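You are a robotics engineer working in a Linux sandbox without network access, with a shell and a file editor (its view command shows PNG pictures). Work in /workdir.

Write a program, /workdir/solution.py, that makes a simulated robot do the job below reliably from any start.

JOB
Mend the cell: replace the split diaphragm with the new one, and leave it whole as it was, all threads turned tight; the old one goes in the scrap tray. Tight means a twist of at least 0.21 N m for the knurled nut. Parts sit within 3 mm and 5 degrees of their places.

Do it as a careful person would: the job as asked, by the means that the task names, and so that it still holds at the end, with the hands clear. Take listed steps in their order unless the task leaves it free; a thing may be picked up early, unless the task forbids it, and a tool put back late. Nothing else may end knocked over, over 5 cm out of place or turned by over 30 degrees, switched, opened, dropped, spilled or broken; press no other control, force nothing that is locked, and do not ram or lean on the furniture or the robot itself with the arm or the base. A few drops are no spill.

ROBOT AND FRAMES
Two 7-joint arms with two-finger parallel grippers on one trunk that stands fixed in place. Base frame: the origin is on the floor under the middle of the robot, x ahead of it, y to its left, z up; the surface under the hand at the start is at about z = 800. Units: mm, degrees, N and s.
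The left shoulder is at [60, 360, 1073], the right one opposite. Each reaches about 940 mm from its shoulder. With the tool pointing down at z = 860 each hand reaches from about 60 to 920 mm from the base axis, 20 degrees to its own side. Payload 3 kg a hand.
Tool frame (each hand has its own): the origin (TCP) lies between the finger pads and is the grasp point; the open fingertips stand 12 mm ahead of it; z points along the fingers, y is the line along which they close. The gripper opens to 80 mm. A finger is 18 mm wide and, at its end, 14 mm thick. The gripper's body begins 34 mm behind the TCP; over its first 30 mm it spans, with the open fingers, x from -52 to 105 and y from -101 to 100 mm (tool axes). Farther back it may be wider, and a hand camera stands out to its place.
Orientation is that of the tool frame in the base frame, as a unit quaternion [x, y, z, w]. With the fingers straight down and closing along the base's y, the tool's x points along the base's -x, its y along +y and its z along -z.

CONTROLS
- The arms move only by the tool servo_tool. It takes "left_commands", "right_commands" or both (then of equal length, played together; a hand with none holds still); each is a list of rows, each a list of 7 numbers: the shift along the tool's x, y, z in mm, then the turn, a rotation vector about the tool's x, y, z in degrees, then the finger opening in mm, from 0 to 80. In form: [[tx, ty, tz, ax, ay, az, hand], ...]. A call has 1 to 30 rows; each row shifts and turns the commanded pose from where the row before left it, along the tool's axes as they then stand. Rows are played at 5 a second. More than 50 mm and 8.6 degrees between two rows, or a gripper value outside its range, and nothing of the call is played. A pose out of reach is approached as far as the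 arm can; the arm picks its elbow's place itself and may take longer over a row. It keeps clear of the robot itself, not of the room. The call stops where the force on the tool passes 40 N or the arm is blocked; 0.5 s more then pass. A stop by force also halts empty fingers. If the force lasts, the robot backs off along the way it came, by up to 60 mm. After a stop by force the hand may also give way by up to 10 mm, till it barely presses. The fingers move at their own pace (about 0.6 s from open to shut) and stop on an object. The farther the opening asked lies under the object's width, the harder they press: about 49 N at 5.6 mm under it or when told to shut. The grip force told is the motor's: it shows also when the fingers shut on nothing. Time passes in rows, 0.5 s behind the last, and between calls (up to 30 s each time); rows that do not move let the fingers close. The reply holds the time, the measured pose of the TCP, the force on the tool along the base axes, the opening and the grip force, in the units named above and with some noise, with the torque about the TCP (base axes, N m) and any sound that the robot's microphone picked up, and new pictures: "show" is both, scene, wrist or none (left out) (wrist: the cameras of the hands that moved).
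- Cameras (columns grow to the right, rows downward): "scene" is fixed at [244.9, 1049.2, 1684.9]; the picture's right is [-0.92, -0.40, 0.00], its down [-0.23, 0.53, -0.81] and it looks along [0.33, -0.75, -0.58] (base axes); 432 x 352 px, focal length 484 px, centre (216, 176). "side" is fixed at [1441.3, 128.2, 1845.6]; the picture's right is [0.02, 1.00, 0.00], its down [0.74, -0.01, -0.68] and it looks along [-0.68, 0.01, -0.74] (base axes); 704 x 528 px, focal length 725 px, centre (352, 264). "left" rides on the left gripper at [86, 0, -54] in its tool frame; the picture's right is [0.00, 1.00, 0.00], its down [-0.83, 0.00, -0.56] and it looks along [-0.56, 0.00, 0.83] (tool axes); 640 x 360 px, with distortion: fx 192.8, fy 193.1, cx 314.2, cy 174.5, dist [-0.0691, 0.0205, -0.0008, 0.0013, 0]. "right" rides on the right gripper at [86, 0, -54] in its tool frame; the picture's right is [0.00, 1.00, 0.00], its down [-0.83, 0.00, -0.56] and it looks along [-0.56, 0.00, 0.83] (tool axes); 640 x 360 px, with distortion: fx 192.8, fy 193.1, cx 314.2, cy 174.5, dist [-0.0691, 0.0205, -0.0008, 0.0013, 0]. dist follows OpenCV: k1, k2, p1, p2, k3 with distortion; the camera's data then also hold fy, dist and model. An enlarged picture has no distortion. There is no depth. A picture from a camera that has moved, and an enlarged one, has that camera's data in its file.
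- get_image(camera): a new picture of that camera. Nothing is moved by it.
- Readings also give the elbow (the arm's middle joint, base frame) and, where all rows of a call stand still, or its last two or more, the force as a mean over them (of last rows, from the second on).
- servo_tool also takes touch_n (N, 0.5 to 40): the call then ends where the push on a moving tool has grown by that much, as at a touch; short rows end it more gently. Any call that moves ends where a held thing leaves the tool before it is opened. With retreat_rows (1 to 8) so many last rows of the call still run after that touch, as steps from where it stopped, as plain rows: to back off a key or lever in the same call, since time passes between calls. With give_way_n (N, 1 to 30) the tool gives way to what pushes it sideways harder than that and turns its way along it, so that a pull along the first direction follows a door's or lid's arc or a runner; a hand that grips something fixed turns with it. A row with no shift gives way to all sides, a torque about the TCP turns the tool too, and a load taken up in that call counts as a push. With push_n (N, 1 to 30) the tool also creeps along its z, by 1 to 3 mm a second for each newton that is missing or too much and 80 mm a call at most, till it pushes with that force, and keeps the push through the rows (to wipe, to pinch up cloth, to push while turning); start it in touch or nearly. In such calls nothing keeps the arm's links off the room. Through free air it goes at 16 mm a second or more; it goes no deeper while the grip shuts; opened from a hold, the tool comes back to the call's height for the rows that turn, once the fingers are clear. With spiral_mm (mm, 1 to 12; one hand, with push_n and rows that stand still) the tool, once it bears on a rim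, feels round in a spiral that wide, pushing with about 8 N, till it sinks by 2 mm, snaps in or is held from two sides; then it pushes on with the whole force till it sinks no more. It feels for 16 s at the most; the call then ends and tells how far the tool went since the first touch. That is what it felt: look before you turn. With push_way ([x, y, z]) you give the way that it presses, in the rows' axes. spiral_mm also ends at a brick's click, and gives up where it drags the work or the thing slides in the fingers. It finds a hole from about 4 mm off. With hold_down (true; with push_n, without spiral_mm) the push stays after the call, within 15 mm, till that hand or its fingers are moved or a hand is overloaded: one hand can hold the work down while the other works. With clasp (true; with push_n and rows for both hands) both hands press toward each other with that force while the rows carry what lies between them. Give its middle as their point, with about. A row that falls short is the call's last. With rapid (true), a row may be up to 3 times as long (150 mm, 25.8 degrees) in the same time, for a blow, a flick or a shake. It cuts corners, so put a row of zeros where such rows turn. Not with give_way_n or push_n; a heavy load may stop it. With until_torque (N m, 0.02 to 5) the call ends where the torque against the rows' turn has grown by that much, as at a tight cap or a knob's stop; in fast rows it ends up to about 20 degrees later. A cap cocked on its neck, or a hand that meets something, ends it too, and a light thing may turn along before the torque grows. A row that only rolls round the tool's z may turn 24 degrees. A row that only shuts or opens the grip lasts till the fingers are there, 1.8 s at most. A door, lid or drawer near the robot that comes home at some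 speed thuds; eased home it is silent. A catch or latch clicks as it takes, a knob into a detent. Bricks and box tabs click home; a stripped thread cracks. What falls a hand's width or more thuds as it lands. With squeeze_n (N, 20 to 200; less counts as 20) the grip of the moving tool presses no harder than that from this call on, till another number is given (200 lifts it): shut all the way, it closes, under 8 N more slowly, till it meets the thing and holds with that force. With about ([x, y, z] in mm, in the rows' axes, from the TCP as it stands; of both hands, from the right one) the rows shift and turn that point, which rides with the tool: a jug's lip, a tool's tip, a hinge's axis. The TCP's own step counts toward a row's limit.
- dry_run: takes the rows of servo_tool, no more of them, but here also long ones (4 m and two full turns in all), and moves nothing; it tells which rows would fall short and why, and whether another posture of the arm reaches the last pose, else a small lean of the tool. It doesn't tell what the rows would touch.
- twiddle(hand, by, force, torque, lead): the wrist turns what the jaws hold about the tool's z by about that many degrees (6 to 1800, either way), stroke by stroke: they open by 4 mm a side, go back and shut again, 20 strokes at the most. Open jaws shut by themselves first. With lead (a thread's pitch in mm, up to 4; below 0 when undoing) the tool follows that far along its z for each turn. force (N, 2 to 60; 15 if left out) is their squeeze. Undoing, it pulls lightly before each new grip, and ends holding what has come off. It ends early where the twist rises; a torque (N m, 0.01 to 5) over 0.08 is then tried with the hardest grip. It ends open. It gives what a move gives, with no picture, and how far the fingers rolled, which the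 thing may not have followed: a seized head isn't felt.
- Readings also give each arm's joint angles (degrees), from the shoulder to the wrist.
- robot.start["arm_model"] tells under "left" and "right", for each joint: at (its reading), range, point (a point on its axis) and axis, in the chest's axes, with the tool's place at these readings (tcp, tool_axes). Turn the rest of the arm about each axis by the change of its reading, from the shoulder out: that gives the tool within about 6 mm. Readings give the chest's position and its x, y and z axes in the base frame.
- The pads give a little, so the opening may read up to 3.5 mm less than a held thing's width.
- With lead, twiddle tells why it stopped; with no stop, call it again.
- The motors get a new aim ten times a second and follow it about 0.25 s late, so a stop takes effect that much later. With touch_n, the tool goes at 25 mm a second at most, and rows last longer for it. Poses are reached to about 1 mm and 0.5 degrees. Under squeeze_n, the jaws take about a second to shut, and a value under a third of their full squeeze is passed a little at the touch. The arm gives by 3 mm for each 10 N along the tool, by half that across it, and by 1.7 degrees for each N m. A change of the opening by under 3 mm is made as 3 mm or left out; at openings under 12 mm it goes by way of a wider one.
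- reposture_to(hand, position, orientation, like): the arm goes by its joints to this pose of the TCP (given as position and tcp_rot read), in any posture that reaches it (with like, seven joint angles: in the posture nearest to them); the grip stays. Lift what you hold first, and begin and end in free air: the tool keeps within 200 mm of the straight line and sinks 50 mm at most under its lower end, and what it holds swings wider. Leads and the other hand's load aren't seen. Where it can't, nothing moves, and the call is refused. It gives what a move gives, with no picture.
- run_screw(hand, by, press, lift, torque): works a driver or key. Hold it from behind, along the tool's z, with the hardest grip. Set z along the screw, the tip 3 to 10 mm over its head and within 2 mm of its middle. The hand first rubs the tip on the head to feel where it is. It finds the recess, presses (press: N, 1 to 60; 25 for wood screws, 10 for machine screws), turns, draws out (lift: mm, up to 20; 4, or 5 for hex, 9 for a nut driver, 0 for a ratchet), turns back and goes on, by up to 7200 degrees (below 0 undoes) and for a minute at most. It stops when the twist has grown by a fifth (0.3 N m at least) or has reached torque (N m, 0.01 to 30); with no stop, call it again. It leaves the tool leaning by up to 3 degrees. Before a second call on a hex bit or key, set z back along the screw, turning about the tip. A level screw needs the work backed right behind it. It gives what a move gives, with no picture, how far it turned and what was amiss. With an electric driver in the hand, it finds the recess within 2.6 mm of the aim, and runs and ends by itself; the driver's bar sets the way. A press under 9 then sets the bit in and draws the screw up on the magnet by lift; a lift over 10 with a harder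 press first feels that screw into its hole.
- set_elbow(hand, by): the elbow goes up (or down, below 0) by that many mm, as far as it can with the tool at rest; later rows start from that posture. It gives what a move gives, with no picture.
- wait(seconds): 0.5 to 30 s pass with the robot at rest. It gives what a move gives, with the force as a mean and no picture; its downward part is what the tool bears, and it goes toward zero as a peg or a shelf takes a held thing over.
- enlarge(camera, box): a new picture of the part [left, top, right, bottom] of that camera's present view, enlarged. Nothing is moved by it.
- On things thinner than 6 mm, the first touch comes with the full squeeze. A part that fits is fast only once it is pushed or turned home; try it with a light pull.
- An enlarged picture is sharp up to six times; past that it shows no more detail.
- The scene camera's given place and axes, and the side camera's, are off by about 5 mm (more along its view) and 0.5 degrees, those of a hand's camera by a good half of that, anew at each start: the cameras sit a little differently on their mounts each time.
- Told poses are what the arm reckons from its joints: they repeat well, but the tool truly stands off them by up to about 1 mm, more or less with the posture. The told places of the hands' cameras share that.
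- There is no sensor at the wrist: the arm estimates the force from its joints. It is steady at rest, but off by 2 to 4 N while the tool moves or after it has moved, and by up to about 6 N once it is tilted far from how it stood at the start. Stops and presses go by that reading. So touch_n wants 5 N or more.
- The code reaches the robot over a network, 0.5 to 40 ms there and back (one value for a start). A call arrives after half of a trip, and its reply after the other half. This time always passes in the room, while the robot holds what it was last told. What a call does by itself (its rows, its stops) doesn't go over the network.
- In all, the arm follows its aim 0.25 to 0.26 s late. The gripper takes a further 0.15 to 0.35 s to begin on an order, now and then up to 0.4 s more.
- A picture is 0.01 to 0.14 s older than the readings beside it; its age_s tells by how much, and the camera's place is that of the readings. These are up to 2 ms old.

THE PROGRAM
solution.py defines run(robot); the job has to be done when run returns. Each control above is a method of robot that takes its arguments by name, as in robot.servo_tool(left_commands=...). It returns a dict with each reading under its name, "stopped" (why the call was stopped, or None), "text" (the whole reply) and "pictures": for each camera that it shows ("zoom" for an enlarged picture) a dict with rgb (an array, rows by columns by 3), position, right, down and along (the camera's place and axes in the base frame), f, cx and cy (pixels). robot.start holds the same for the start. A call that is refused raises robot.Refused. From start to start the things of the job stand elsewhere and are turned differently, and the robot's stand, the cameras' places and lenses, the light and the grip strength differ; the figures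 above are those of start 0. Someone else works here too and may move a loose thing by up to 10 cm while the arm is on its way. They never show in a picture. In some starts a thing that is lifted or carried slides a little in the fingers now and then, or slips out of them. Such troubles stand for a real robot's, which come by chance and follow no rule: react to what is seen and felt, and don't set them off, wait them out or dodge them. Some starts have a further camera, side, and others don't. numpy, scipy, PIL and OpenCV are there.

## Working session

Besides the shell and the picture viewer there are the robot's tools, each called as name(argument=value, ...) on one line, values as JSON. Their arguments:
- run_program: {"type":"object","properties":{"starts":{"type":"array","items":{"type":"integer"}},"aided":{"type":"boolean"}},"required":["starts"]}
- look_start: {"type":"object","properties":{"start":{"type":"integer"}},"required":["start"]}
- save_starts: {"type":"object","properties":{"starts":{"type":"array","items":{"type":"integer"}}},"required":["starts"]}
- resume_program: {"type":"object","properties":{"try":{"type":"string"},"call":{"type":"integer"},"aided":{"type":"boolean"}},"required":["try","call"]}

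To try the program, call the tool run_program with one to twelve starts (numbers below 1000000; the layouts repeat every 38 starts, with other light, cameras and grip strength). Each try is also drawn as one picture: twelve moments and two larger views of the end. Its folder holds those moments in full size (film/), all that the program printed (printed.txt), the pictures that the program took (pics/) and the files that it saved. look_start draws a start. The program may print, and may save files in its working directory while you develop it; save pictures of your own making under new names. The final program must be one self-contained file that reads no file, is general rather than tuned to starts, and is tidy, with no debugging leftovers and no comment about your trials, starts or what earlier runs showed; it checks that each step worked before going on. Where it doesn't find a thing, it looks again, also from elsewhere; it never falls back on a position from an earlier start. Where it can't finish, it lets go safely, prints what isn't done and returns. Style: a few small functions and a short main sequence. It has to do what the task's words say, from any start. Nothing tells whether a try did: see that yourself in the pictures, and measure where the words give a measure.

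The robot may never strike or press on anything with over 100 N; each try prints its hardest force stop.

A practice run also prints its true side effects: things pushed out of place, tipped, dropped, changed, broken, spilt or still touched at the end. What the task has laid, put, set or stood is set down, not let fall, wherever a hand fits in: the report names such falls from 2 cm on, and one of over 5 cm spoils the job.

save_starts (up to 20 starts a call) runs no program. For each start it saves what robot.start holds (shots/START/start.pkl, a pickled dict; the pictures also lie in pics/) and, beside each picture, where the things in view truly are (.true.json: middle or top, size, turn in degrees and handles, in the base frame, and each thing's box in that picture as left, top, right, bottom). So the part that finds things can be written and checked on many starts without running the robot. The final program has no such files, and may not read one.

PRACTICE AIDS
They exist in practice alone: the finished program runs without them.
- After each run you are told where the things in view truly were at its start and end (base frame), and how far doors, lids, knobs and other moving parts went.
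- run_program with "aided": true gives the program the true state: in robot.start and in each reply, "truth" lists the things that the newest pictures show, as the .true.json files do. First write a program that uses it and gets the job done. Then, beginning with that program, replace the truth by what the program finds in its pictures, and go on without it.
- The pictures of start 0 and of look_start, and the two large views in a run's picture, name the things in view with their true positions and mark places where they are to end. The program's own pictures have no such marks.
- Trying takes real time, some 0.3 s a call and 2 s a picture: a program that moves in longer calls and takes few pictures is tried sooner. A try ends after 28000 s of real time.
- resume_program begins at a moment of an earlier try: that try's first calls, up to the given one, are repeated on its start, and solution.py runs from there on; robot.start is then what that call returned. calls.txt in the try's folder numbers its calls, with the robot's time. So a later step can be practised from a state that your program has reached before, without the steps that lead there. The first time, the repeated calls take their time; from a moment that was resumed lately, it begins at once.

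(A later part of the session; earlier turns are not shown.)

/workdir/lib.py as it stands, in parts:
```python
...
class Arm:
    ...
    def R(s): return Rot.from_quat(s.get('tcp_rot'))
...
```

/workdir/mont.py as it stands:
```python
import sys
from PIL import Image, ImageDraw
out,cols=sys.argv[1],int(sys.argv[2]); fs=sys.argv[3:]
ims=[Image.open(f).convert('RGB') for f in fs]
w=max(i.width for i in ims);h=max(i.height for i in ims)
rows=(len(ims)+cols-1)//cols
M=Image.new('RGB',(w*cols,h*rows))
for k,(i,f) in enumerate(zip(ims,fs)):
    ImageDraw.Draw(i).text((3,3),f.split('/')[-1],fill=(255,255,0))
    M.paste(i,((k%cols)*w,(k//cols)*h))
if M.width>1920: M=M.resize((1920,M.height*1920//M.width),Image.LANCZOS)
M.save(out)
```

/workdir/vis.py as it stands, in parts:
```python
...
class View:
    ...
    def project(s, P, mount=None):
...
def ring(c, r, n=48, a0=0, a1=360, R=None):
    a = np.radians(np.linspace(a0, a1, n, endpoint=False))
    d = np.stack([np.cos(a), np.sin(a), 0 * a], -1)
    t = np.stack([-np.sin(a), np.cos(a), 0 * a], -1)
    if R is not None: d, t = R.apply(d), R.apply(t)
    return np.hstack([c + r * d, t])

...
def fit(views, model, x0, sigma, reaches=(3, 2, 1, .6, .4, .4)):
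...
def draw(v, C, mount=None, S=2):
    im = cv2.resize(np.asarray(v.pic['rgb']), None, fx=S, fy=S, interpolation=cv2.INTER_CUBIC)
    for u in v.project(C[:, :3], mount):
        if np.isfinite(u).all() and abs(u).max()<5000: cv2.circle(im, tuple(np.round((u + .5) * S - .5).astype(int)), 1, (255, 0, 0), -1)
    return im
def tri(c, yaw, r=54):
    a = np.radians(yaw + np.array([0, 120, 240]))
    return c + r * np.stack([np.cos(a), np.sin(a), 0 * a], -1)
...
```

View /workdir/pics/a.png

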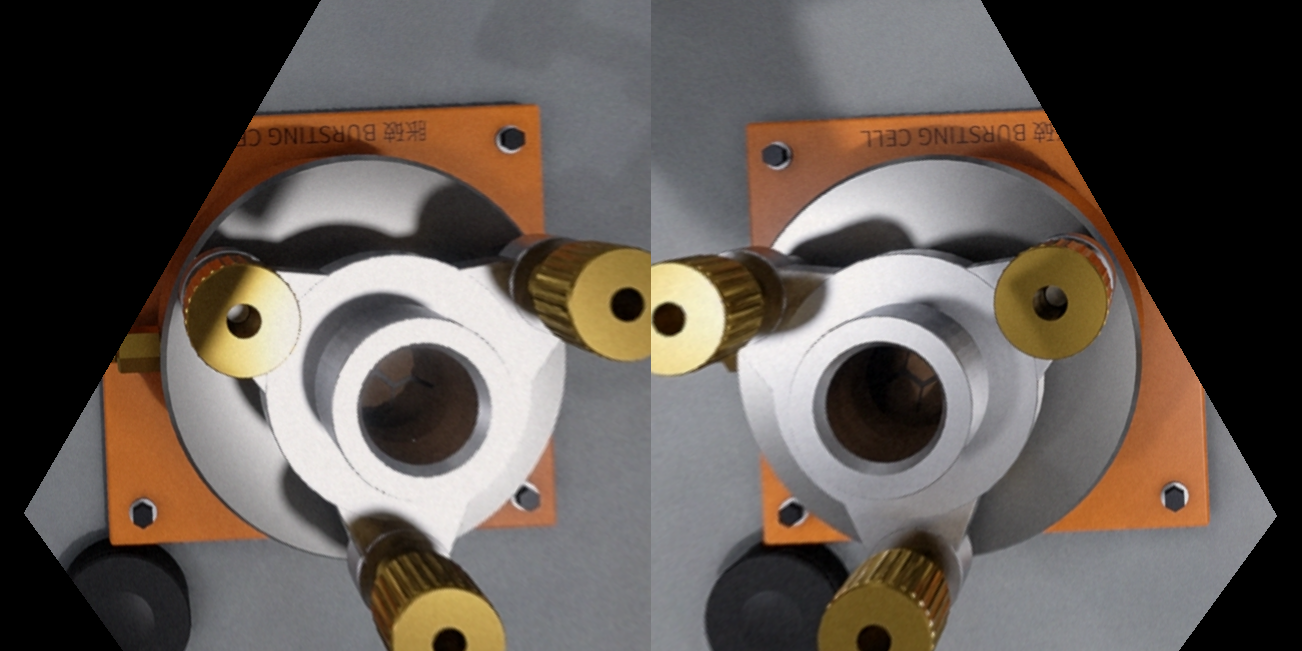

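```bash
cd /workdir; python3 mont.py pics/a.png 2 runs/010_start10/pics/157_zoom.png runs/010_start10/pics/168_zoom.png runs/010_start10/pics/192_zoom.png runs/010_start10/film/04*.png; ls runs/010_start10/film
```

```text
00_0s.png
01_19s.png
02_43s.png
03_62s.png
04_81s.png
05_105s.png
06_120s.png
07_144s.png
08_171s.png
09_205s.png
10_243s.png
11_276s.png
```

View /workdir/pics/a.png

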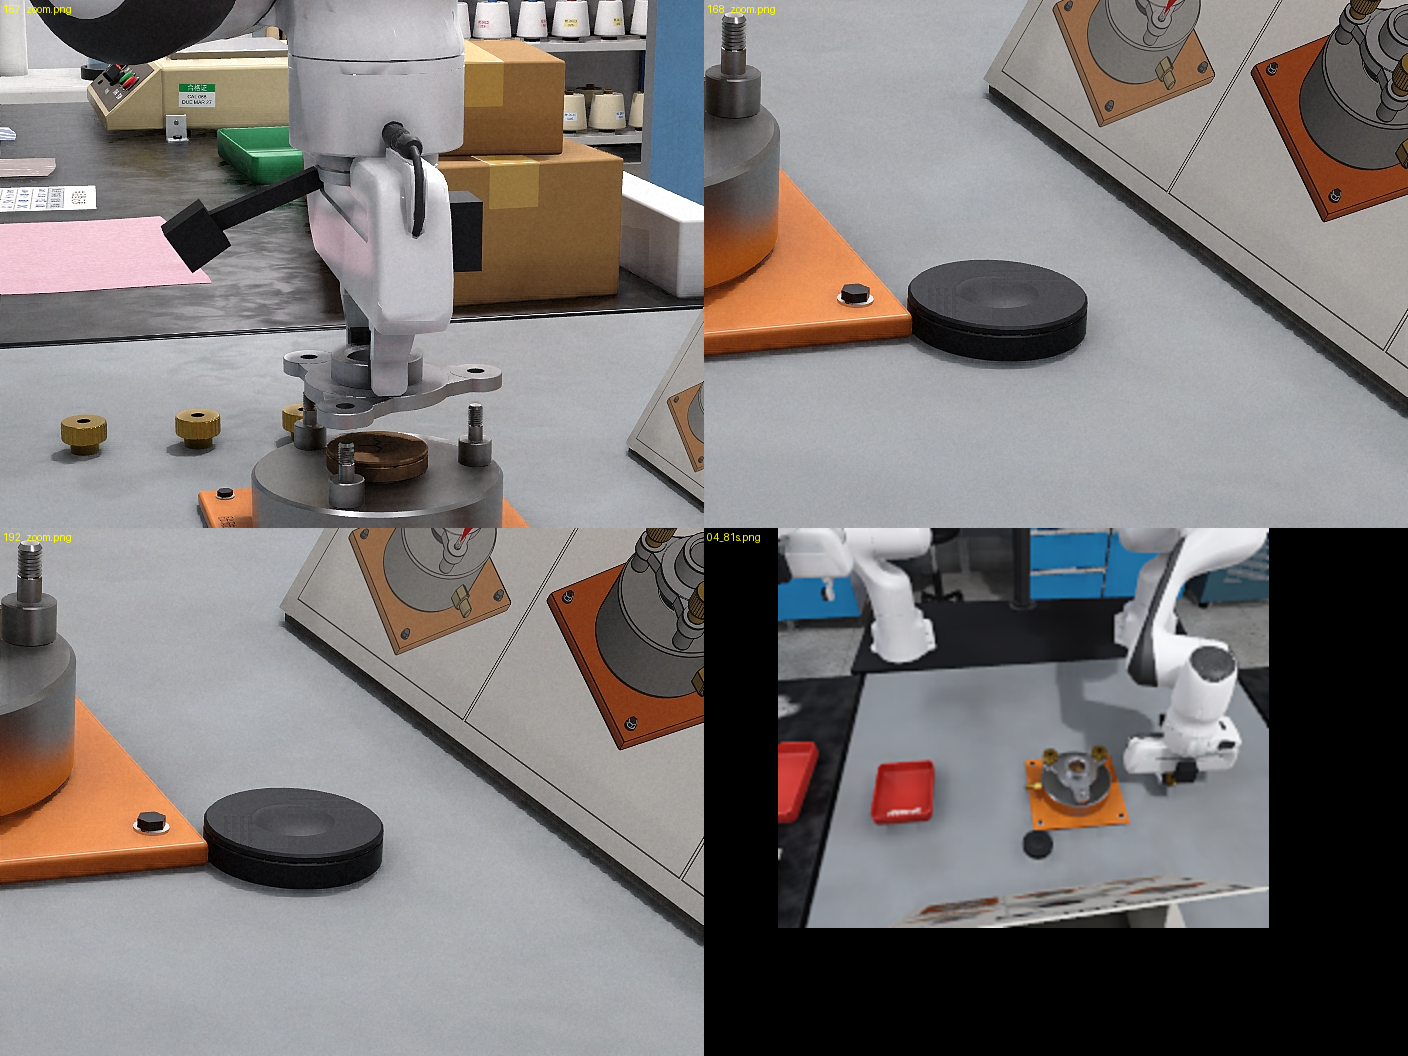

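```bash
cd /workdir; cat > g3.py <<'E'
from vis import *
import pickle,json,glob
from PIL import Image
c=json.load(open('runs/003_start10/pics/001_zoom.json'))
def hit(u,v,z):
    d=np.array(c['along'])+(u-c['cx'])/c['f']*np.array(c['right'])+(v-c['cy'])/c['f']*np.array(c['down'])
    p=np.array(c['position']); return p+d*(z-p[2])/d[2], p, d
b,_,_=hit(250,315,802); b2,_,_=hit(540,526,802); print('bottom',b,b2,np.linalg.norm(b-b2))
_,p,d=hit(415,14,1065); e=(b-b2)/np.linalg.norm(b-b2); t=p+d*((b-p)@e)/(d@e); print('top',t,np.degrees(np.arctan2(np.linalg.norm((t-b)[:2]),t[2]-b[2])))
D=pickle.load(open('runs/010_start10/views.pkl','rb')); x=np.load('mount10.npy'); m=x[:6]
for k in ('n0_held','n0_over','n1_held','n1_over','n2_held','n2_over'):
    v=View(D[k]['pic'],m); p=D[k]['p']; R=Rot.from_quat(D[k]['q'])*Rot.from_quat([0,1,0,0])
    def model(x,v):
        Q=R*Rot.from_euler('xy',x[3:5],degrees=True); o=p+R.apply(x[:3])
        return np.vstack([ring(o,x[5],R=Q),ring(o,x[6],24,-80,80,R=Q),ring(o,x[7],24,100,260,R=Q),ring(o+Q.apply([0,0,-20]),x[8],24,120,240,R=Q)]),None
    for sg in ([3,3,3,.3,5,.01,.01,.01,1],[3,3,.01,.3,5,1,1,1,1]):
        xx,q,e,w=fit([v],model,[0,0,-.7 if k[1]!='2' else -1.2,0,0,4.22,13.6,13.6,8],sg,(2,1,.6,.4,.3)); print(k,xx,round(q,2))
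im=[draw(v,model(xx,v)[0])]
cc=np.r_[x[6:8],879]
for k in ('flange_held','flange_parked'):
    v=View(D[k]['pic'],m); p=D[k]['p'].copy()
    if k=='flange_parked': p=np.array([620.5,380.5,821])
    def model(x,v):
        Q=Rot.from_euler('xyz',x[3:6],degrees=True); o=p+x[:3]
        ears=Q.apply(tri(np.array([0,0,-13.]),0))+o
        return np.vstack([ring(o,x[6],R=Q),ring(o,x[7],R=Q)]+[ring(e,x[8],24,R=Q) for e in ears]+[ring(e,x[9],24,120*i-100,120*i+100,R=Q) for i,e in enumerate(ears)]),None
    xx,q,e,w=fit([v],model,[0,0,0,0,0,2.5,17.2,23.4,4.8,14],[3,3,3,3,3,5,1,1,1,1]); print(k,xx,round(q,2)); im.append(draw(v,model(xx,v)[0]))
Image.fromarray(np.vstack(im)).save('pics/a.png')
for f in sorted(glob.glob('runs/009_*/views.pkl')):
    D=pickle.load(open(f,'rb')); v=View(D['survey']['pic']); L=np.log(v.rgb+8); g=np.median(L[:150].reshape(-1,3),0)
    T={t['name']:t for t in D['survey']['truth'] if 'centre' in t}; out=[]
    c=np.mean([t['centre'] for t in D['survey']['truth'] if t['name']=='knurled nut'],0)
    for n,P in (('nut',ring(np.r_[T['knurled nut']['centre'][:2],886],9)),('new',ring(np.r_[T['new diaphragm']['centre'][:2],811],15)),('tray',ring(np.r_[T['scrap tray']['centre'][:2],803],30)),('plate',ring(np.r_[c[0]-75,c[1]+40,808],4))):
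        uv=v.project(P[:,:3]).round().astype(int); l=np.median(L[uv[:,1],uv[:,0]],0)-g; out.append('%s a%.2f b%.2f l%.2f'%(n,l[0]-l[1],l[1]-l[2],l.mean()))
    print(np.exp(g).round(),out)
D=pickle.load(open('runs/010_start10/views.pkl','rb')); L=np.log(D['old_parked']['pic']['rgb']+8.)
for u,w in ((320,170),(360,160),(100,300)): l=L[w,u]; print(l[0]-l[1],l[1]-l[2],l.mean())
E
python3 g3.py
```

```text
bottom [826.09 163.93 802.  ] [ 871.43 -226.68  802.  ] 393.2310533403451
top [ 968.42  180.45 1061.45] 28.91026876383979
n0_held [ 0.    0.04 -0.55 -0.03  0.17  4.22 13.6  13.6   8.6 ] 0.99
n0_held [ 0.24  0.03 -0.7  -0.01  0.15  4.31 13.62 13.61  8.69] 0.98
n0_over [-0.15  0.14 -0.51 -0.01  0.23  4.22 13.6  13.6   8.49] 0.98
n0_over [ 0.17  0.13 -0.7  -0.02  0.2   4.29 13.61 13.63  8.61] 0.98
n1_held [-0.25  0.2  -0.83 -0.    0.24  4.22 13.6  13.6   8.54] 0.97
n1_held [-0.46  0.2  -0.7   0.01  0.19  4.28 13.53 13.55  8.48] 0.96
n1_over [-0.19 -0.09 -0.33  0.05  0.02  4.22 13.6  13.6   8.55] 0.97
n1_over [ 0.43 -0.09 -0.7   0.08  0.05  4.31 13.68 13.71  8.76] 0.98
n2_held [-0.04  0.13 -1.05 -0.08  3.73  4.22 13.6  13.6   8.5 ] 0.97
n2_held [ 0.22  0.1  -1.2  -0.1   3.77  4.31 13.61 13.66  8.6 ] 0.97
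n2_over [-0.01  0.11 -0.74 -0.05  3.67  4.22 13.6  13.6   8.47] 0.97
n2_over [ 0.74  0.11 -1.2  -0.07  3.68  4.31 13.72 13.72  8.74] 0.98
flange_held [ 0.84  0.02  0.1   0.1   0.13  2.41 17.43 23.64  4.75 13.59] 0.89
flange_parked [ 0.37 -0.07 -0.07  0.15  0.23  2.53 17.37 23.53  4.6  13.68] 0.88
[189. 184. 186.] ['nut a0.13 b0.51 l-0.03', 'new a0.02 b-0.01 l-1.03', 'tray a0.83 b0.07 l-0.29', 'plate a0.38 b0.27 l-0.17']
[171. 178. 186.] ['nut a0.19 b0.63 l-0.27', 'new a-0.00 b-0.02 l-0.84', 'tray a0.56 b0.04 l-0.15', 'plate a0.47 b0.49 l-0.34']
[153. 164. 171.] ['nut a0.20 b0.68 l-0.42', 'new a-0.01 b-0.03 l-0.97', 'tray a1.01 b0.10 l-0.37', 'plate a0.45 b0.37 l-0.10']
[173. 174. 181.] ['nut a0.22 b0.71 l-0.39', 'new a0.02 b-0.00 l-0.61', 'tray a0.60 b0.04 l-0.11', 'plate a0.12 b0.46 l-0.31']
[162. 161. 155.] ['nut a0.19 b0.66 l-0.40', 'new a0.02 b-0.01 l-0.88', 'tray a0.72 b0.05 l-0.22', 'plate a0.46 b0.51 l-0.30']
[144. 153. 163.] ['nut a0.07 b0.32 l0.17', 'new a0.01 b-0.03 l-0.87', 'tray a0.94 b0.10 l-0.37', 'plate a0.32 b0.24 l-0.01']
[164. 168. 171.] ['nut a0.15 b0.49 l-0.01', 'new a0.02 b-0.03 l-1.08', 'tray a0.86 b0.06 l-0.31', 'plate a0.35 b0.29 l-0.04']
[167. 162. 156.] ['nut a0.02 b0.12 l0.40', 'new a0.03 b0.03 l-0.98', 'tray a0.75 b0.07 l-0.23', 'plate a0.34 b0.31 l-0.03']
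[151. 152. 156.] ['nut a0.22 b0.75 l-0.46', 'new a0.03 b-0.03 l-1.05', 'tray a0.67 b0.04 l-0.15', 'plate a0.51 b0.61 l-0.31']
0.25131442828090655 0.24724110289326973 4.655318125286736
0.33647223662121295 0.2937611185281632 4.021570224596822
-0.020478531343540496 -0.026668247082161756 4.999275512343655
```

View /workdir/pics/a.png

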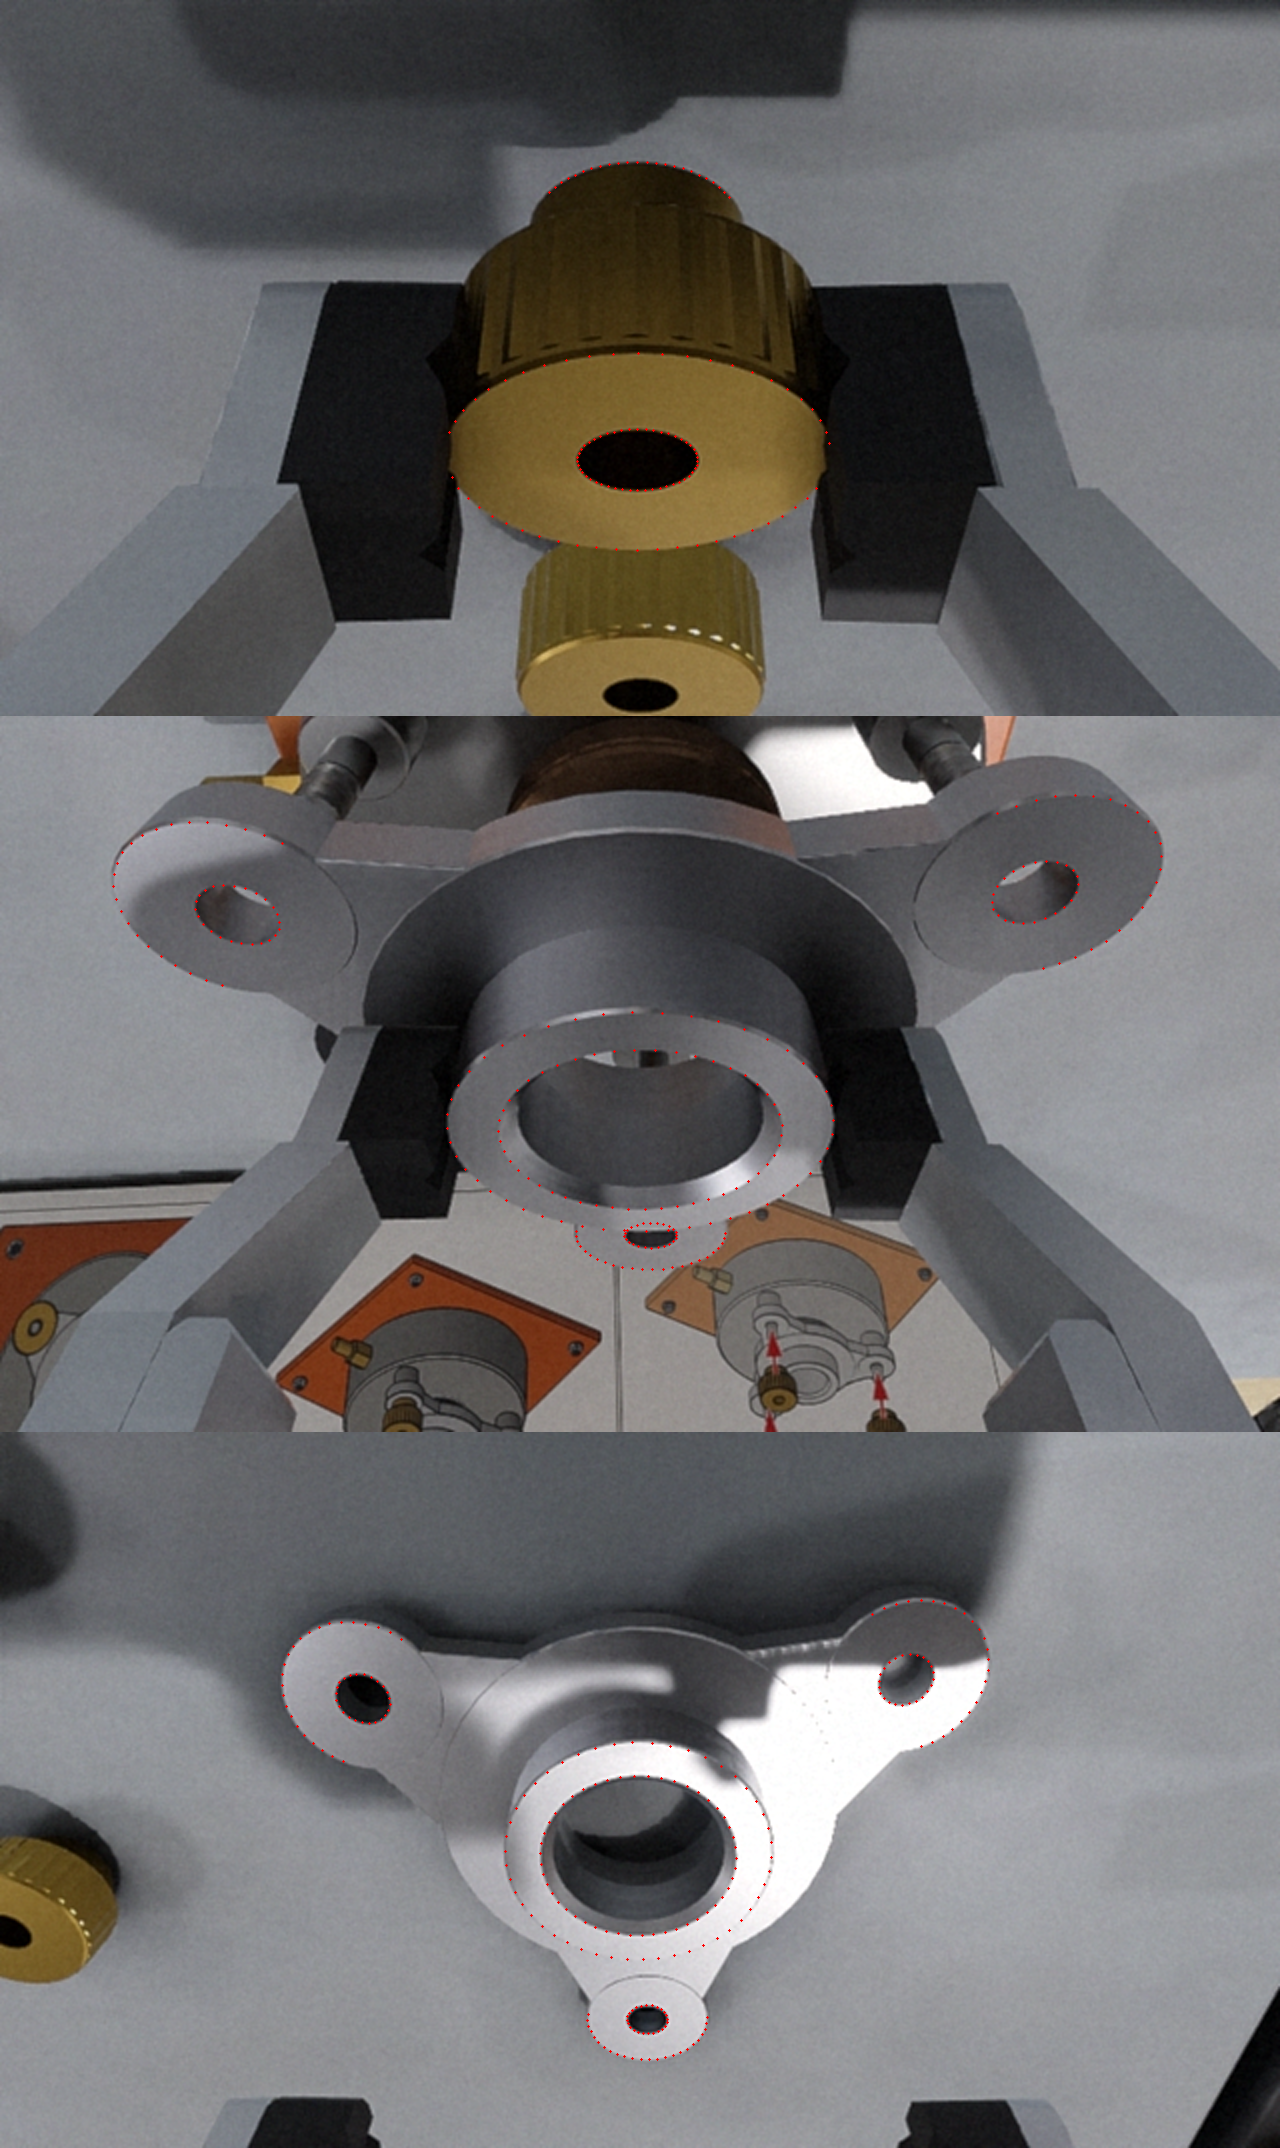

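```bash
cd /workdir && ls && cat lib.py && cat vis.py
```

```text
e1.py
e2.py
e3.py
e4.py
e5.py
e6.py
e7.py
e8.py
g1.py
g2.py
g3.py
lib.py
mk.sh
mont.py
mount10.npy
pics
runs
shots
solution.py
start0
summ.py
summ2.py
v1.py
vis.py
import numpy as np, cv2, time
np.set_printoptions(suppress=True, precision=2, linewidth=200)
from scipy.spatial.transform import Rotation as Rot
from PIL import Image

def down(yaw=0.0):
    return Rot.from_euler('z', yaw, degrees=True) * Rot.from_quat([0, 1, 0, 0])

class Arm:
    def __init__(s, robot, side):
        s.robot, s.side = robot, side
        s.r = robot.start
        s.hand = min(80, s.r[side + '_opening'])
    def get(s, k): return s.r[s.side + '_' + k]
    @property
    def p(s): return np.array(s.get('position'), float)
    @property
    def R(s): return Rot.from_quat(s.get('tcp_rot'))
    def rows(s, rows, **kw):
        s.r = s.robot.servo_tool(**{s.side + '_commands': [[float(v) for v in r] for r in rows]}, **kw)
        s.hand = rows[-1][6]
        return s.r
    def go(s, p=None, R=None, hand=None, step=40, turn=8, still=0, **kw):
        p0, R0 = s.p, s.R
        p = p0 if p is None else np.array(p, float)
        R = R0 if R is None else R
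        hand = s.hand if hand is None else hand
        rv = (R0.inv() * R).as_rotvec(degrees=True)
        n = int(max(1, np.ceil(np.linalg.norm(p - p0) / step), np.ceil(np.linalg.norm(rv) / turn)))
        rows = []
        for i in range(n):
            Ri = R0 * Rot.from_rotvec(rv * i / n, degrees=True)
            rows.append([*Ri.inv().apply((p - p0) / n), *(rv / n), hand])
        rows += [[0] * 6 + [hand]] * still
        while rows:
            s.rows(rows[:30], **kw); rows = rows[30:]
            if s.r['stopped']: break
        return s.r
    def say(s, t=''):
        print(t, 't=%.1f' % s.r['time_s'], s.p, 'rot', np.round((s.R * down().inv()).as_rotvec(degrees=True), 1), 'F', s.get('contact_force'), 'T', s.get('ft_torque'), 'open', s.get('opening'), s.get('gripper_force'), 'stop', s.r['stopped'])

def thing(r, name):
    return [t for t in r['truth'] if t['name'] == name and 'centre' in t]

def extra(r):
    return [l for l in r['text'].split('\n') if not l.startswith(('left_', 'right_', 'chest', 'time_s'))]

def tell(r, *names):
    for t in r.get('truth', []):
        if 'centre' in t and t['name'] in names: print('   ', t['name'], t['centre'], t.get('yaw'), t.get('tilt'), t.get('foot_top_z'))

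def yaw_of(R):
    y = R.apply([0, 1, 0])
    return np.degrees(np.arctan2(-y[0], y[1]))

def roll(A, deg, dz=0.0, hand=None, step=24):
    n = int(np.ceil(abs(deg) / step - 1e-9))
    return [[0, 0, -dz / n, 0, 0, -deg / n, A.hand if hand is None else hand]] * n

import pickle
DATA = {}
def snap(robot, A, name, box=None):
    r = robot.enlarge(camera=A.side, box=box) if box else robot.get_image(camera=A.side)
    pic = r['pictures']['zoom' if box else A.side]
    DATA[name] = dict(pic=pic, truth=r.get('truth'), p=A.p, q=A.get('tcp_rot'))
    Image.fromarray(pic['rgb']).save('v_%s.png' % name)
    pickle.dump(DATA, open('views.pkl', 'wb'))
    return r
WIDE=[170,80,460,243]; HAND=[220,190,410,297]
import numpy as np, cv2
from scipy.spatial.transform import Rotation as Rot
from scipy.ndimage import map_coordinates
np.set_printoptions(suppress=True, precision=2, linewidth=200)

class View:
    def __init__(s, pic, mount=None):
        s.pic = pic
        s.mount = np.zeros(6) if mount is None else mount
        s.axes = np.array([pic['right'], pic['down'], pic['along']], float)
        s.rgb = np.asarray(pic['rgb'], np.float32)
        s.img = cv2.GaussianBlur(s.rgb, (0, 0), 1.0)
    def eye(s):
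        return np.array(s.pic['position']) + s.mount[3:] @ s.axes
    def project(s, P, mount=None):
        m = s.mount if mount is None else mount
        q = ((P - np.array(s.pic['position'])) @ s.axes.T - m[3:]) @ Rot.from_rotvec(m[:3], degrees=True).as_matrix()
        z = np.maximum(q[..., 2], 1e-3)
        x, y = np.clip(q[..., 0] / z, -3, 3), np.clip(q[..., 1] / z, -3, 3)
        if 'dist' in s.pic:
            k1, k2, p1, p2, k3 = s.pic['dist']
            r2 = x * x + y * y
            k = 1 + r2 * (k1 + r2 * (k2 + r2 * k3))
            x, y = x * k + 2 * p1 * x * y + p2 * (r2 + 2 * x * x), y * k + p1 * (r2 + 2 * y * y) + 2 * p2 * x * y
        return np.stack([s.pic['f'] * x + s.pic['cx'] - .5, s.pic.get('fy', s.pic['f']) * y + s.pic['cy'] - .5], -1)
    def flat(s, c, half, mm):
        g = np.arange(-half, half + 1e-6, mm)
        P = np.stack([*np.meshgrid(c[0] + g, c[1] + g, indexing='ij'), np.full((len(g),) * 2, c[2])], -1)
        uv = s.project(P).astype(np.float32)
        return P, cv2.remap(s.rgb, uv[..., 0], uv[..., 1], cv2.INTER_LINEAR, borderValue=(np.nan,) * 3)

def ring(c, r, n=48, a0=0, a1=360, R=None):
    a = np.radians(np.linspace(a0, a1, n, endpoint=False))
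    d = np.stack([np.cos(a), np.sin(a), 0 * a], -1)
    t = np.stack([-np.sin(a), np.cos(a), 0 * a], -1)
    if R is not None: d, t = R.apply(d), R.apply(t)
    return np.hstack([c + r * d, t])

def edges(v, C, reach, mount=None):
    uv = v.project(C[:, :3], mount)
    t = v.project(C[:, :3] + 0.01 * C[:, 3:], mount) - uv
    n = np.stack([t[:, 1], -t[:, 0]], -1) / np.linalg.norm(t, axis=1)[:, None]
    px = v.pic['f'] / np.linalg.norm(C[:, :3] - v.eye(), axis=1).mean()
    w = max(2.0, reach * px)
    s = np.arange(-int(2 * w) - 2, int(2 * w) + 3) / 2
    g = (uv[:, None] + s[None, :, None] * n[:, None]).astype(np.float32)
    prof = cv2.remap(v.img, g[..., 0], g[..., 1], cv2.INTER_CUBIC, borderValue=(np.nan,) * 3)
    m = np.linalg.norm(prof[:, 2:] - prof[:, :-2], axis=2) / (20 + prof.mean((1, 2)))[:, None]
    ok = np.isfinite(m).all(1); m = np.nan_to_num(m); s = s[1:-1]
    peak = (m[:, 1:-1] >= m[:, :-2]) & (m[:, 1:-1] > m[:, 2:])
    sc = peak * m[:, 1:-1] * np.exp(-(s[1:-1] / w) ** 2)
    k = sc.argmax(1) + 1; i = np.arange(len(C))
    a, b, c = m[i, k - 1], m[i, k], m[i, k + 1]
    off = s[k] + 0.25 * (a - c) / np.minimum(a - 2 * b + c, -1e-9)
    ok &= sc.max(1) > 0.02
    return uv + np.where(ok, off, 0)[:, None] * n, n, ok * np.minimum(1, b / 0.15)

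def fit(views, model, x0, sigma, reaches=(3, 2, 1, .6, .4, .4)):
    x = np.array(x0, float); x0 = x.copy(); sigma = np.array(sigma, float)
    for reach in reaches:
        found = [edges(v, *model(x, v)[:1], reach, model(x, v)[1]) for v in views]
        def res(x):
            return np.concatenate([((v.project(model(x, v)[0][:, :3], model(x, v)[1]) - uv) * n).sum(1) for v, (uv, n, w) in zip(views, found)])
        w0 = np.concatenate([f[2] for f in found])
        r = res(x); J = np.stack([(res(x + 0.01 * e) - r) / 0.01 for e in np.eye(len(x))], 1)
        dx = 0 * x
        for it in range(12):
            e = r + J @ dx
            w = w0 / (1 + (e / max(0.5, reach * 2 * 0.8 ** it)) ** 2) ** 2
            dx = np.linalg.solve(J.T * w @ J + np.diag(1 / sigma ** 2), -J.T * w @ r - (x - x0) / sigma ** 2)
        x = x + dx
    e = r + J @ dx
    return x, np.mean((np.abs(e) < 1) & (w0 > 0)), e, w0

def draw(v, C, mount=None, S=2):
    im = cv2.resize(np.asarray(v.pic['rgb']), None, fx=S, fy=S, interpolation=cv2.INTER_CUBIC)
    for u in v.project(C[:, :3], mount):
        if np.isfinite(u).all() and abs(u).max()<5000: cv2.circle(im, tuple(np.round((u + .5) * S - .5).astype(int)), 1, (255, 0, 0), -1)
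    return im
def tri(c, yaw, r=54):
    a = np.radians(yaw + np.array([0, 120, 240]))
    return c + r * np.stack([np.cos(a), np.sin(a), 0 * a], -1)
def ringscore(rgb, mm, radii):
    img = cv2.GaussianBlur(np.log(rgb + 20), (0, 0), 1.0)
    gx, gy = np.gradient(img, axis=(0, 1))
    g = np.nan_to_num(((gx + 1j * gy) ** 2).sum(2)); g = g / (np.abs(g) + 0.002)
    h = int(max(radii) / mm) + 4
    X, Y = np.mgrid[-h:h + 1, -h:h + 1]; rr = np.hypot(X, Y)
    k = 0
    for r in radii:
        b = np.exp(-(rr - r / mm) ** 2); k = k + b / b.sum() / len(radii)
    k = k * np.exp(2j * np.arctan2(Y, X))
    return cv2.filter2D(g.real, -1, k.real) + cv2.filter2D(g.imag, -1, k.imag)
```

```bash
cd /workdir && cat g1.py && cat e8.py && cat e7.py
```

```text
from vis import *
import pickle,glob
from PIL import Image
from scipy.optimize import least_squares
from scipy.ndimage import maximum_filter, shift
def coarse(v,c):
    P,rgb=v.flat(c,95,0.5); S=ringscore(rgb,0.5,[4.25,13.7]); best=None
    M=maximum_filter(S,15)
    for yaw in np.arange(-20,20,3):
        T=sum(shift(M,-d[:2]/0.5,order=0) for d in tri(np.zeros(3),yaw))/3
        i=np.unravel_index(T.argmax(),T.shape)
        if best is None or T[i]>best[0]: best=(T[i],P[i],yaw)
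    out=[]
    for n in tri(best[1],best[2]):
        T=S*(np.linalg.norm(P-n,axis=2)<8); out.append(P[np.unravel_index(T.argmax(),T.shape)])
    return best[0],np.array(out),best[2]
if __name__=='__main__':
  for f in sorted(glob.glob('runs/009_*/views.pkl'))+['runs/010_start10/views.pkl']:
    D=pickle.load(open(f,'rb'))
    N=np.array([t['centre'] for t in D['c0']['truth'] if t['name']=='knurled nut']); c=N.mean(0); c[2]=886
    vs=[View(D[k]['pic']) for k in ('high_z','c0','c1','c2') if k in D]
    co=[coarse(v,c) for v in vs]
    print(f,c,[(round(float(b[0]),2)) for b in co])
    def r0(x): return np.concatenate([(v.project(tri(np.r_[x[6:8],886],x[8]),x[:6])-v.project(b[1])).ravel() for v,b in zip(vs,co)]+[x[:3]/.3,x[3:6]/3])
    x0=least_squares(r0,np.r_[np.zeros(6),c[:2],co[0][2]]).x
    def model(x,v):
        return np.vstack([ring(p,r) for p in tri(np.r_[x[6:8],886],x[8],x[11]) for r in x[9:11]]), x[:6]
    x,q,e,w=fit(vs,model,np.r_[x0,4.25,13.7,54],[1]*3+[5]*3+[9]*3+[1,1,1],reaches=(1,.6,.4,.4))
    print('  ',x0,'\n  ',x,'%.2f %.2f'%(q,np.median(abs(e))))
    x,q,e,w=fit(vs,model,np.r_[x0,4.25,13.7,54],[1]*3+[5]*3+[9]*3+[1,1,.001],reaches=(1,.6,.4,.4))
    print('  ',x,'%.2f %.2f'%(q,np.median(abs(e))))
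  np.save('mount10.npy',x)
  Image.fromarray(np.vstack([draw(v,model(x,v)[0],x[:6]) for v in vs[:2]])).save('pics/a.png')
def undo(robot,A,n,name):
    A.go([n[0],n[1],930],down(0),hand=38); 
    j7=A.get('joint angles')[6]
    A.rows(roll(A,-195-j7)); A.go([n[0],n[1],892.6],down(yaw_of(A.R)),step=20); A.say('at nut'); print(A.get('joint angles'))
    for k in range(12):
        A.rows([[0]*6+[0]]); z0=A.p[2]
        A.rows(roll(A,288,1+2.5)); print(k,'rise %.1f'%(A.p[2]-z0),A.p,A.get('contact_force'),A.get('joint angles'),A.r['time_s'])
        if A.p[2]-z0>2.4: break
        A.rows([[0,0,2.5,0,0,0,0],[0]*6+[36]]+roll(A,-288,-1 if k<5 else 0,hand=36))
    A.go(A.p+[0,0,15],step=8,touch_n=8); A.say('lift'); tell(snap(robot,A,name+'_held',HAND),'knurled nut')

def run(robot):
    A=Arm(robot,'left'); B=Arm(robot,'right')
    B.go([480,-400,1150],down(0)); A.r=B.r
    c=np.array([650,66,0.])
    N=[(704,69),(621,112),(625,18)]
    A.go([630,66,960],down(60),still=1); snap(robot,A,'c0',WIDE)
    for k in (1,2):
        A.rows(roll(A,-120)+[[0]*6+[80]]); snap(robot,A,'c%d'%k,WIDE)
    A.rows(roll(A,180))
    for i,n in enumerate(N):
        undo(robot,A,n,'n%d'%i)
        A.rows(roll(A,-yaw_of(A.R)))
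        spot=np.array([640-70*i,260,0.])
        A.go(spot+[0,0,915],down(0)); A.go(spot+[0,0,835]); snap(robot,A,'n%d_over'%i,HAND)
        A.go(spot+[0,0,812],step=4,touch_n=6); A.say('down')
        A.rows([[0]*6+[50]]); A.go(spot+[0,0,880]); tell(snap(robot,A,'n%d_parked'%i,WIDE),'knurled nut')
        A.go(spot+[0,0,930])
    A.go(c+[-10,0,940],down(0),hand=60); snap(robot,A,'flange_on',WIDE)
    A.go(c+[0,0,900]); A.go(c+[0,0,872],step=4,touch_n=6); A.say('flange touch')
    A.go(A.p+[0,0,1.5]); A.rows([[0]*6+[0]]); A.say('grip'); snap(robot,A,'flange_grip',[150,150,480,335])
    A.go(A.p+[0,0,30],step=5,touch_n=15,still=2); A.say('lift'); tell(snap(robot,A,'flange_held',[150,150,480,335]),'clamp flange','split diaphragm')
    robot.enlarge(camera='side',box=[250,130,450,330])
    spot=np.array([620,380,0.])
    A.go(spot+[0,0,915]); A.go(spot+[0,0,840]); A.go(spot+[0,0,812],step=4,touch_n=6); A.say('down')
    A.rows([[0]*6+[62]]); A.go(spot+[0,0,890]); tell(snap(robot,A,'flange_parked',WIDE),'clamp flange')
    A.go(spot+[0,0,930]); A.go(c+[0,0,930],hand=68); snap(robot,A,'old_on',WIDE)
    robot.enlarge(camera='side',box=[400,280,540,400])
    A.go(c+[0,0,880]); A.go(c+[0,0,861],step=4,touch_n=6); A.say('old')
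    A.rows([[0]*6+[0]],squeeze_n=25); A.say('grip'); snap(robot,A,'old_grip',HAND)
    A.go(A.p+[0,0,15],step=2,touch_n=20,still=2); A.say('lift'); tell(snap(robot,A,'old_held',HAND),'split diaphragm')
    A.go(c+[0,0,920]); spot=np.array([500,20,0.])
    A.go(spot+[0,0,920]); A.go(spot+[0,0,830]); A.go(spot+[0,0,805],step=4,touch_n=6); A.say('down')
    A.rows([[0]*6+[75]]); A.go(spot+[0,0,880]); tell(snap(robot,A,'old_parked',WIDE),'split diaphragm')
    A.go(spot+[0,0,930]); A.go(c+[-10,0,930],down(60)); snap(robot,A,'b0',WIDE)
    for k in (1,2):
        A.rows(roll(A,-120)+[[0]*6+[80]]); snap(robot,A,'b%d'%k,WIDE)
    A.rows(roll(A,180))
    robot.enlarge(camera='side',box=[400,280,540,400])
    A.go([c[0]+25,c[1],900],hand=80); snap(robot,A,'bare',[200,140,430,270])
import pickle
def run(robot):
    L=Arm(robot,'left'); Rr=Arm(robot,'right')
    D={'start':{k:v for k,v in robot.start.items() if k!='pictures'}}
    def keep(n,r,cam): D[n]={'pic':r['pictures'][cam],'truth':r.get('truth'),'read':{k:v for k,v in r.items() if k not in('pictures','truth')}}
    Rr.go([480,-330,1150],down(0),hand=0,still=1,show='wrist'); keep('rsurvey',Rr.r,'right'); print('grip',Rr.get('gripper_force'))
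    L.r=Rr.r
    L.go([540,100,1130],down(0),still=1,show='wrist'); keep('survey',L.r,'left')
    N=np.array([t['centre'] for t in thing(L.r,'knurled nut')]); c=N.mean(0)
    L.go([c[0]-20,c[1],1040],down(0),still=1,show='wrist'); keep('high',L.r,'left')
    keep('high_z',robot.enlarge(camera='left',box=[190,90,440,230]),'zoom')
    L.go([c[0]-20,c[1],960],down(60),still=1)
    keep('c0',robot.enlarge(camera='left',box=[170,80,460,243]),'zoom'); D['c0']['tool']=(L.p,L.get('tcp_rot'))
    for k in (1,2):
        L.rows(roll(L,-120)+[[0]*6+[80]])
        keep('c%d'%k,robot.enlarge(camera='left',box=[170,80,460,243]),'zoom'); D['c%d'%k]['tool']=(L.p,L.get('tcp_rot'))
    L.rows([[0]*6+[0]]*2);print('grip',L.get('gripper_force'))
    lf=[t for k in D if k!='start' for t in D[k]['truth'] if t['name']=='leaflet']
    print('cell',c,'leaflet',lf[:1])
    pickle.dump(D,open('views.pkl','wb'))
```

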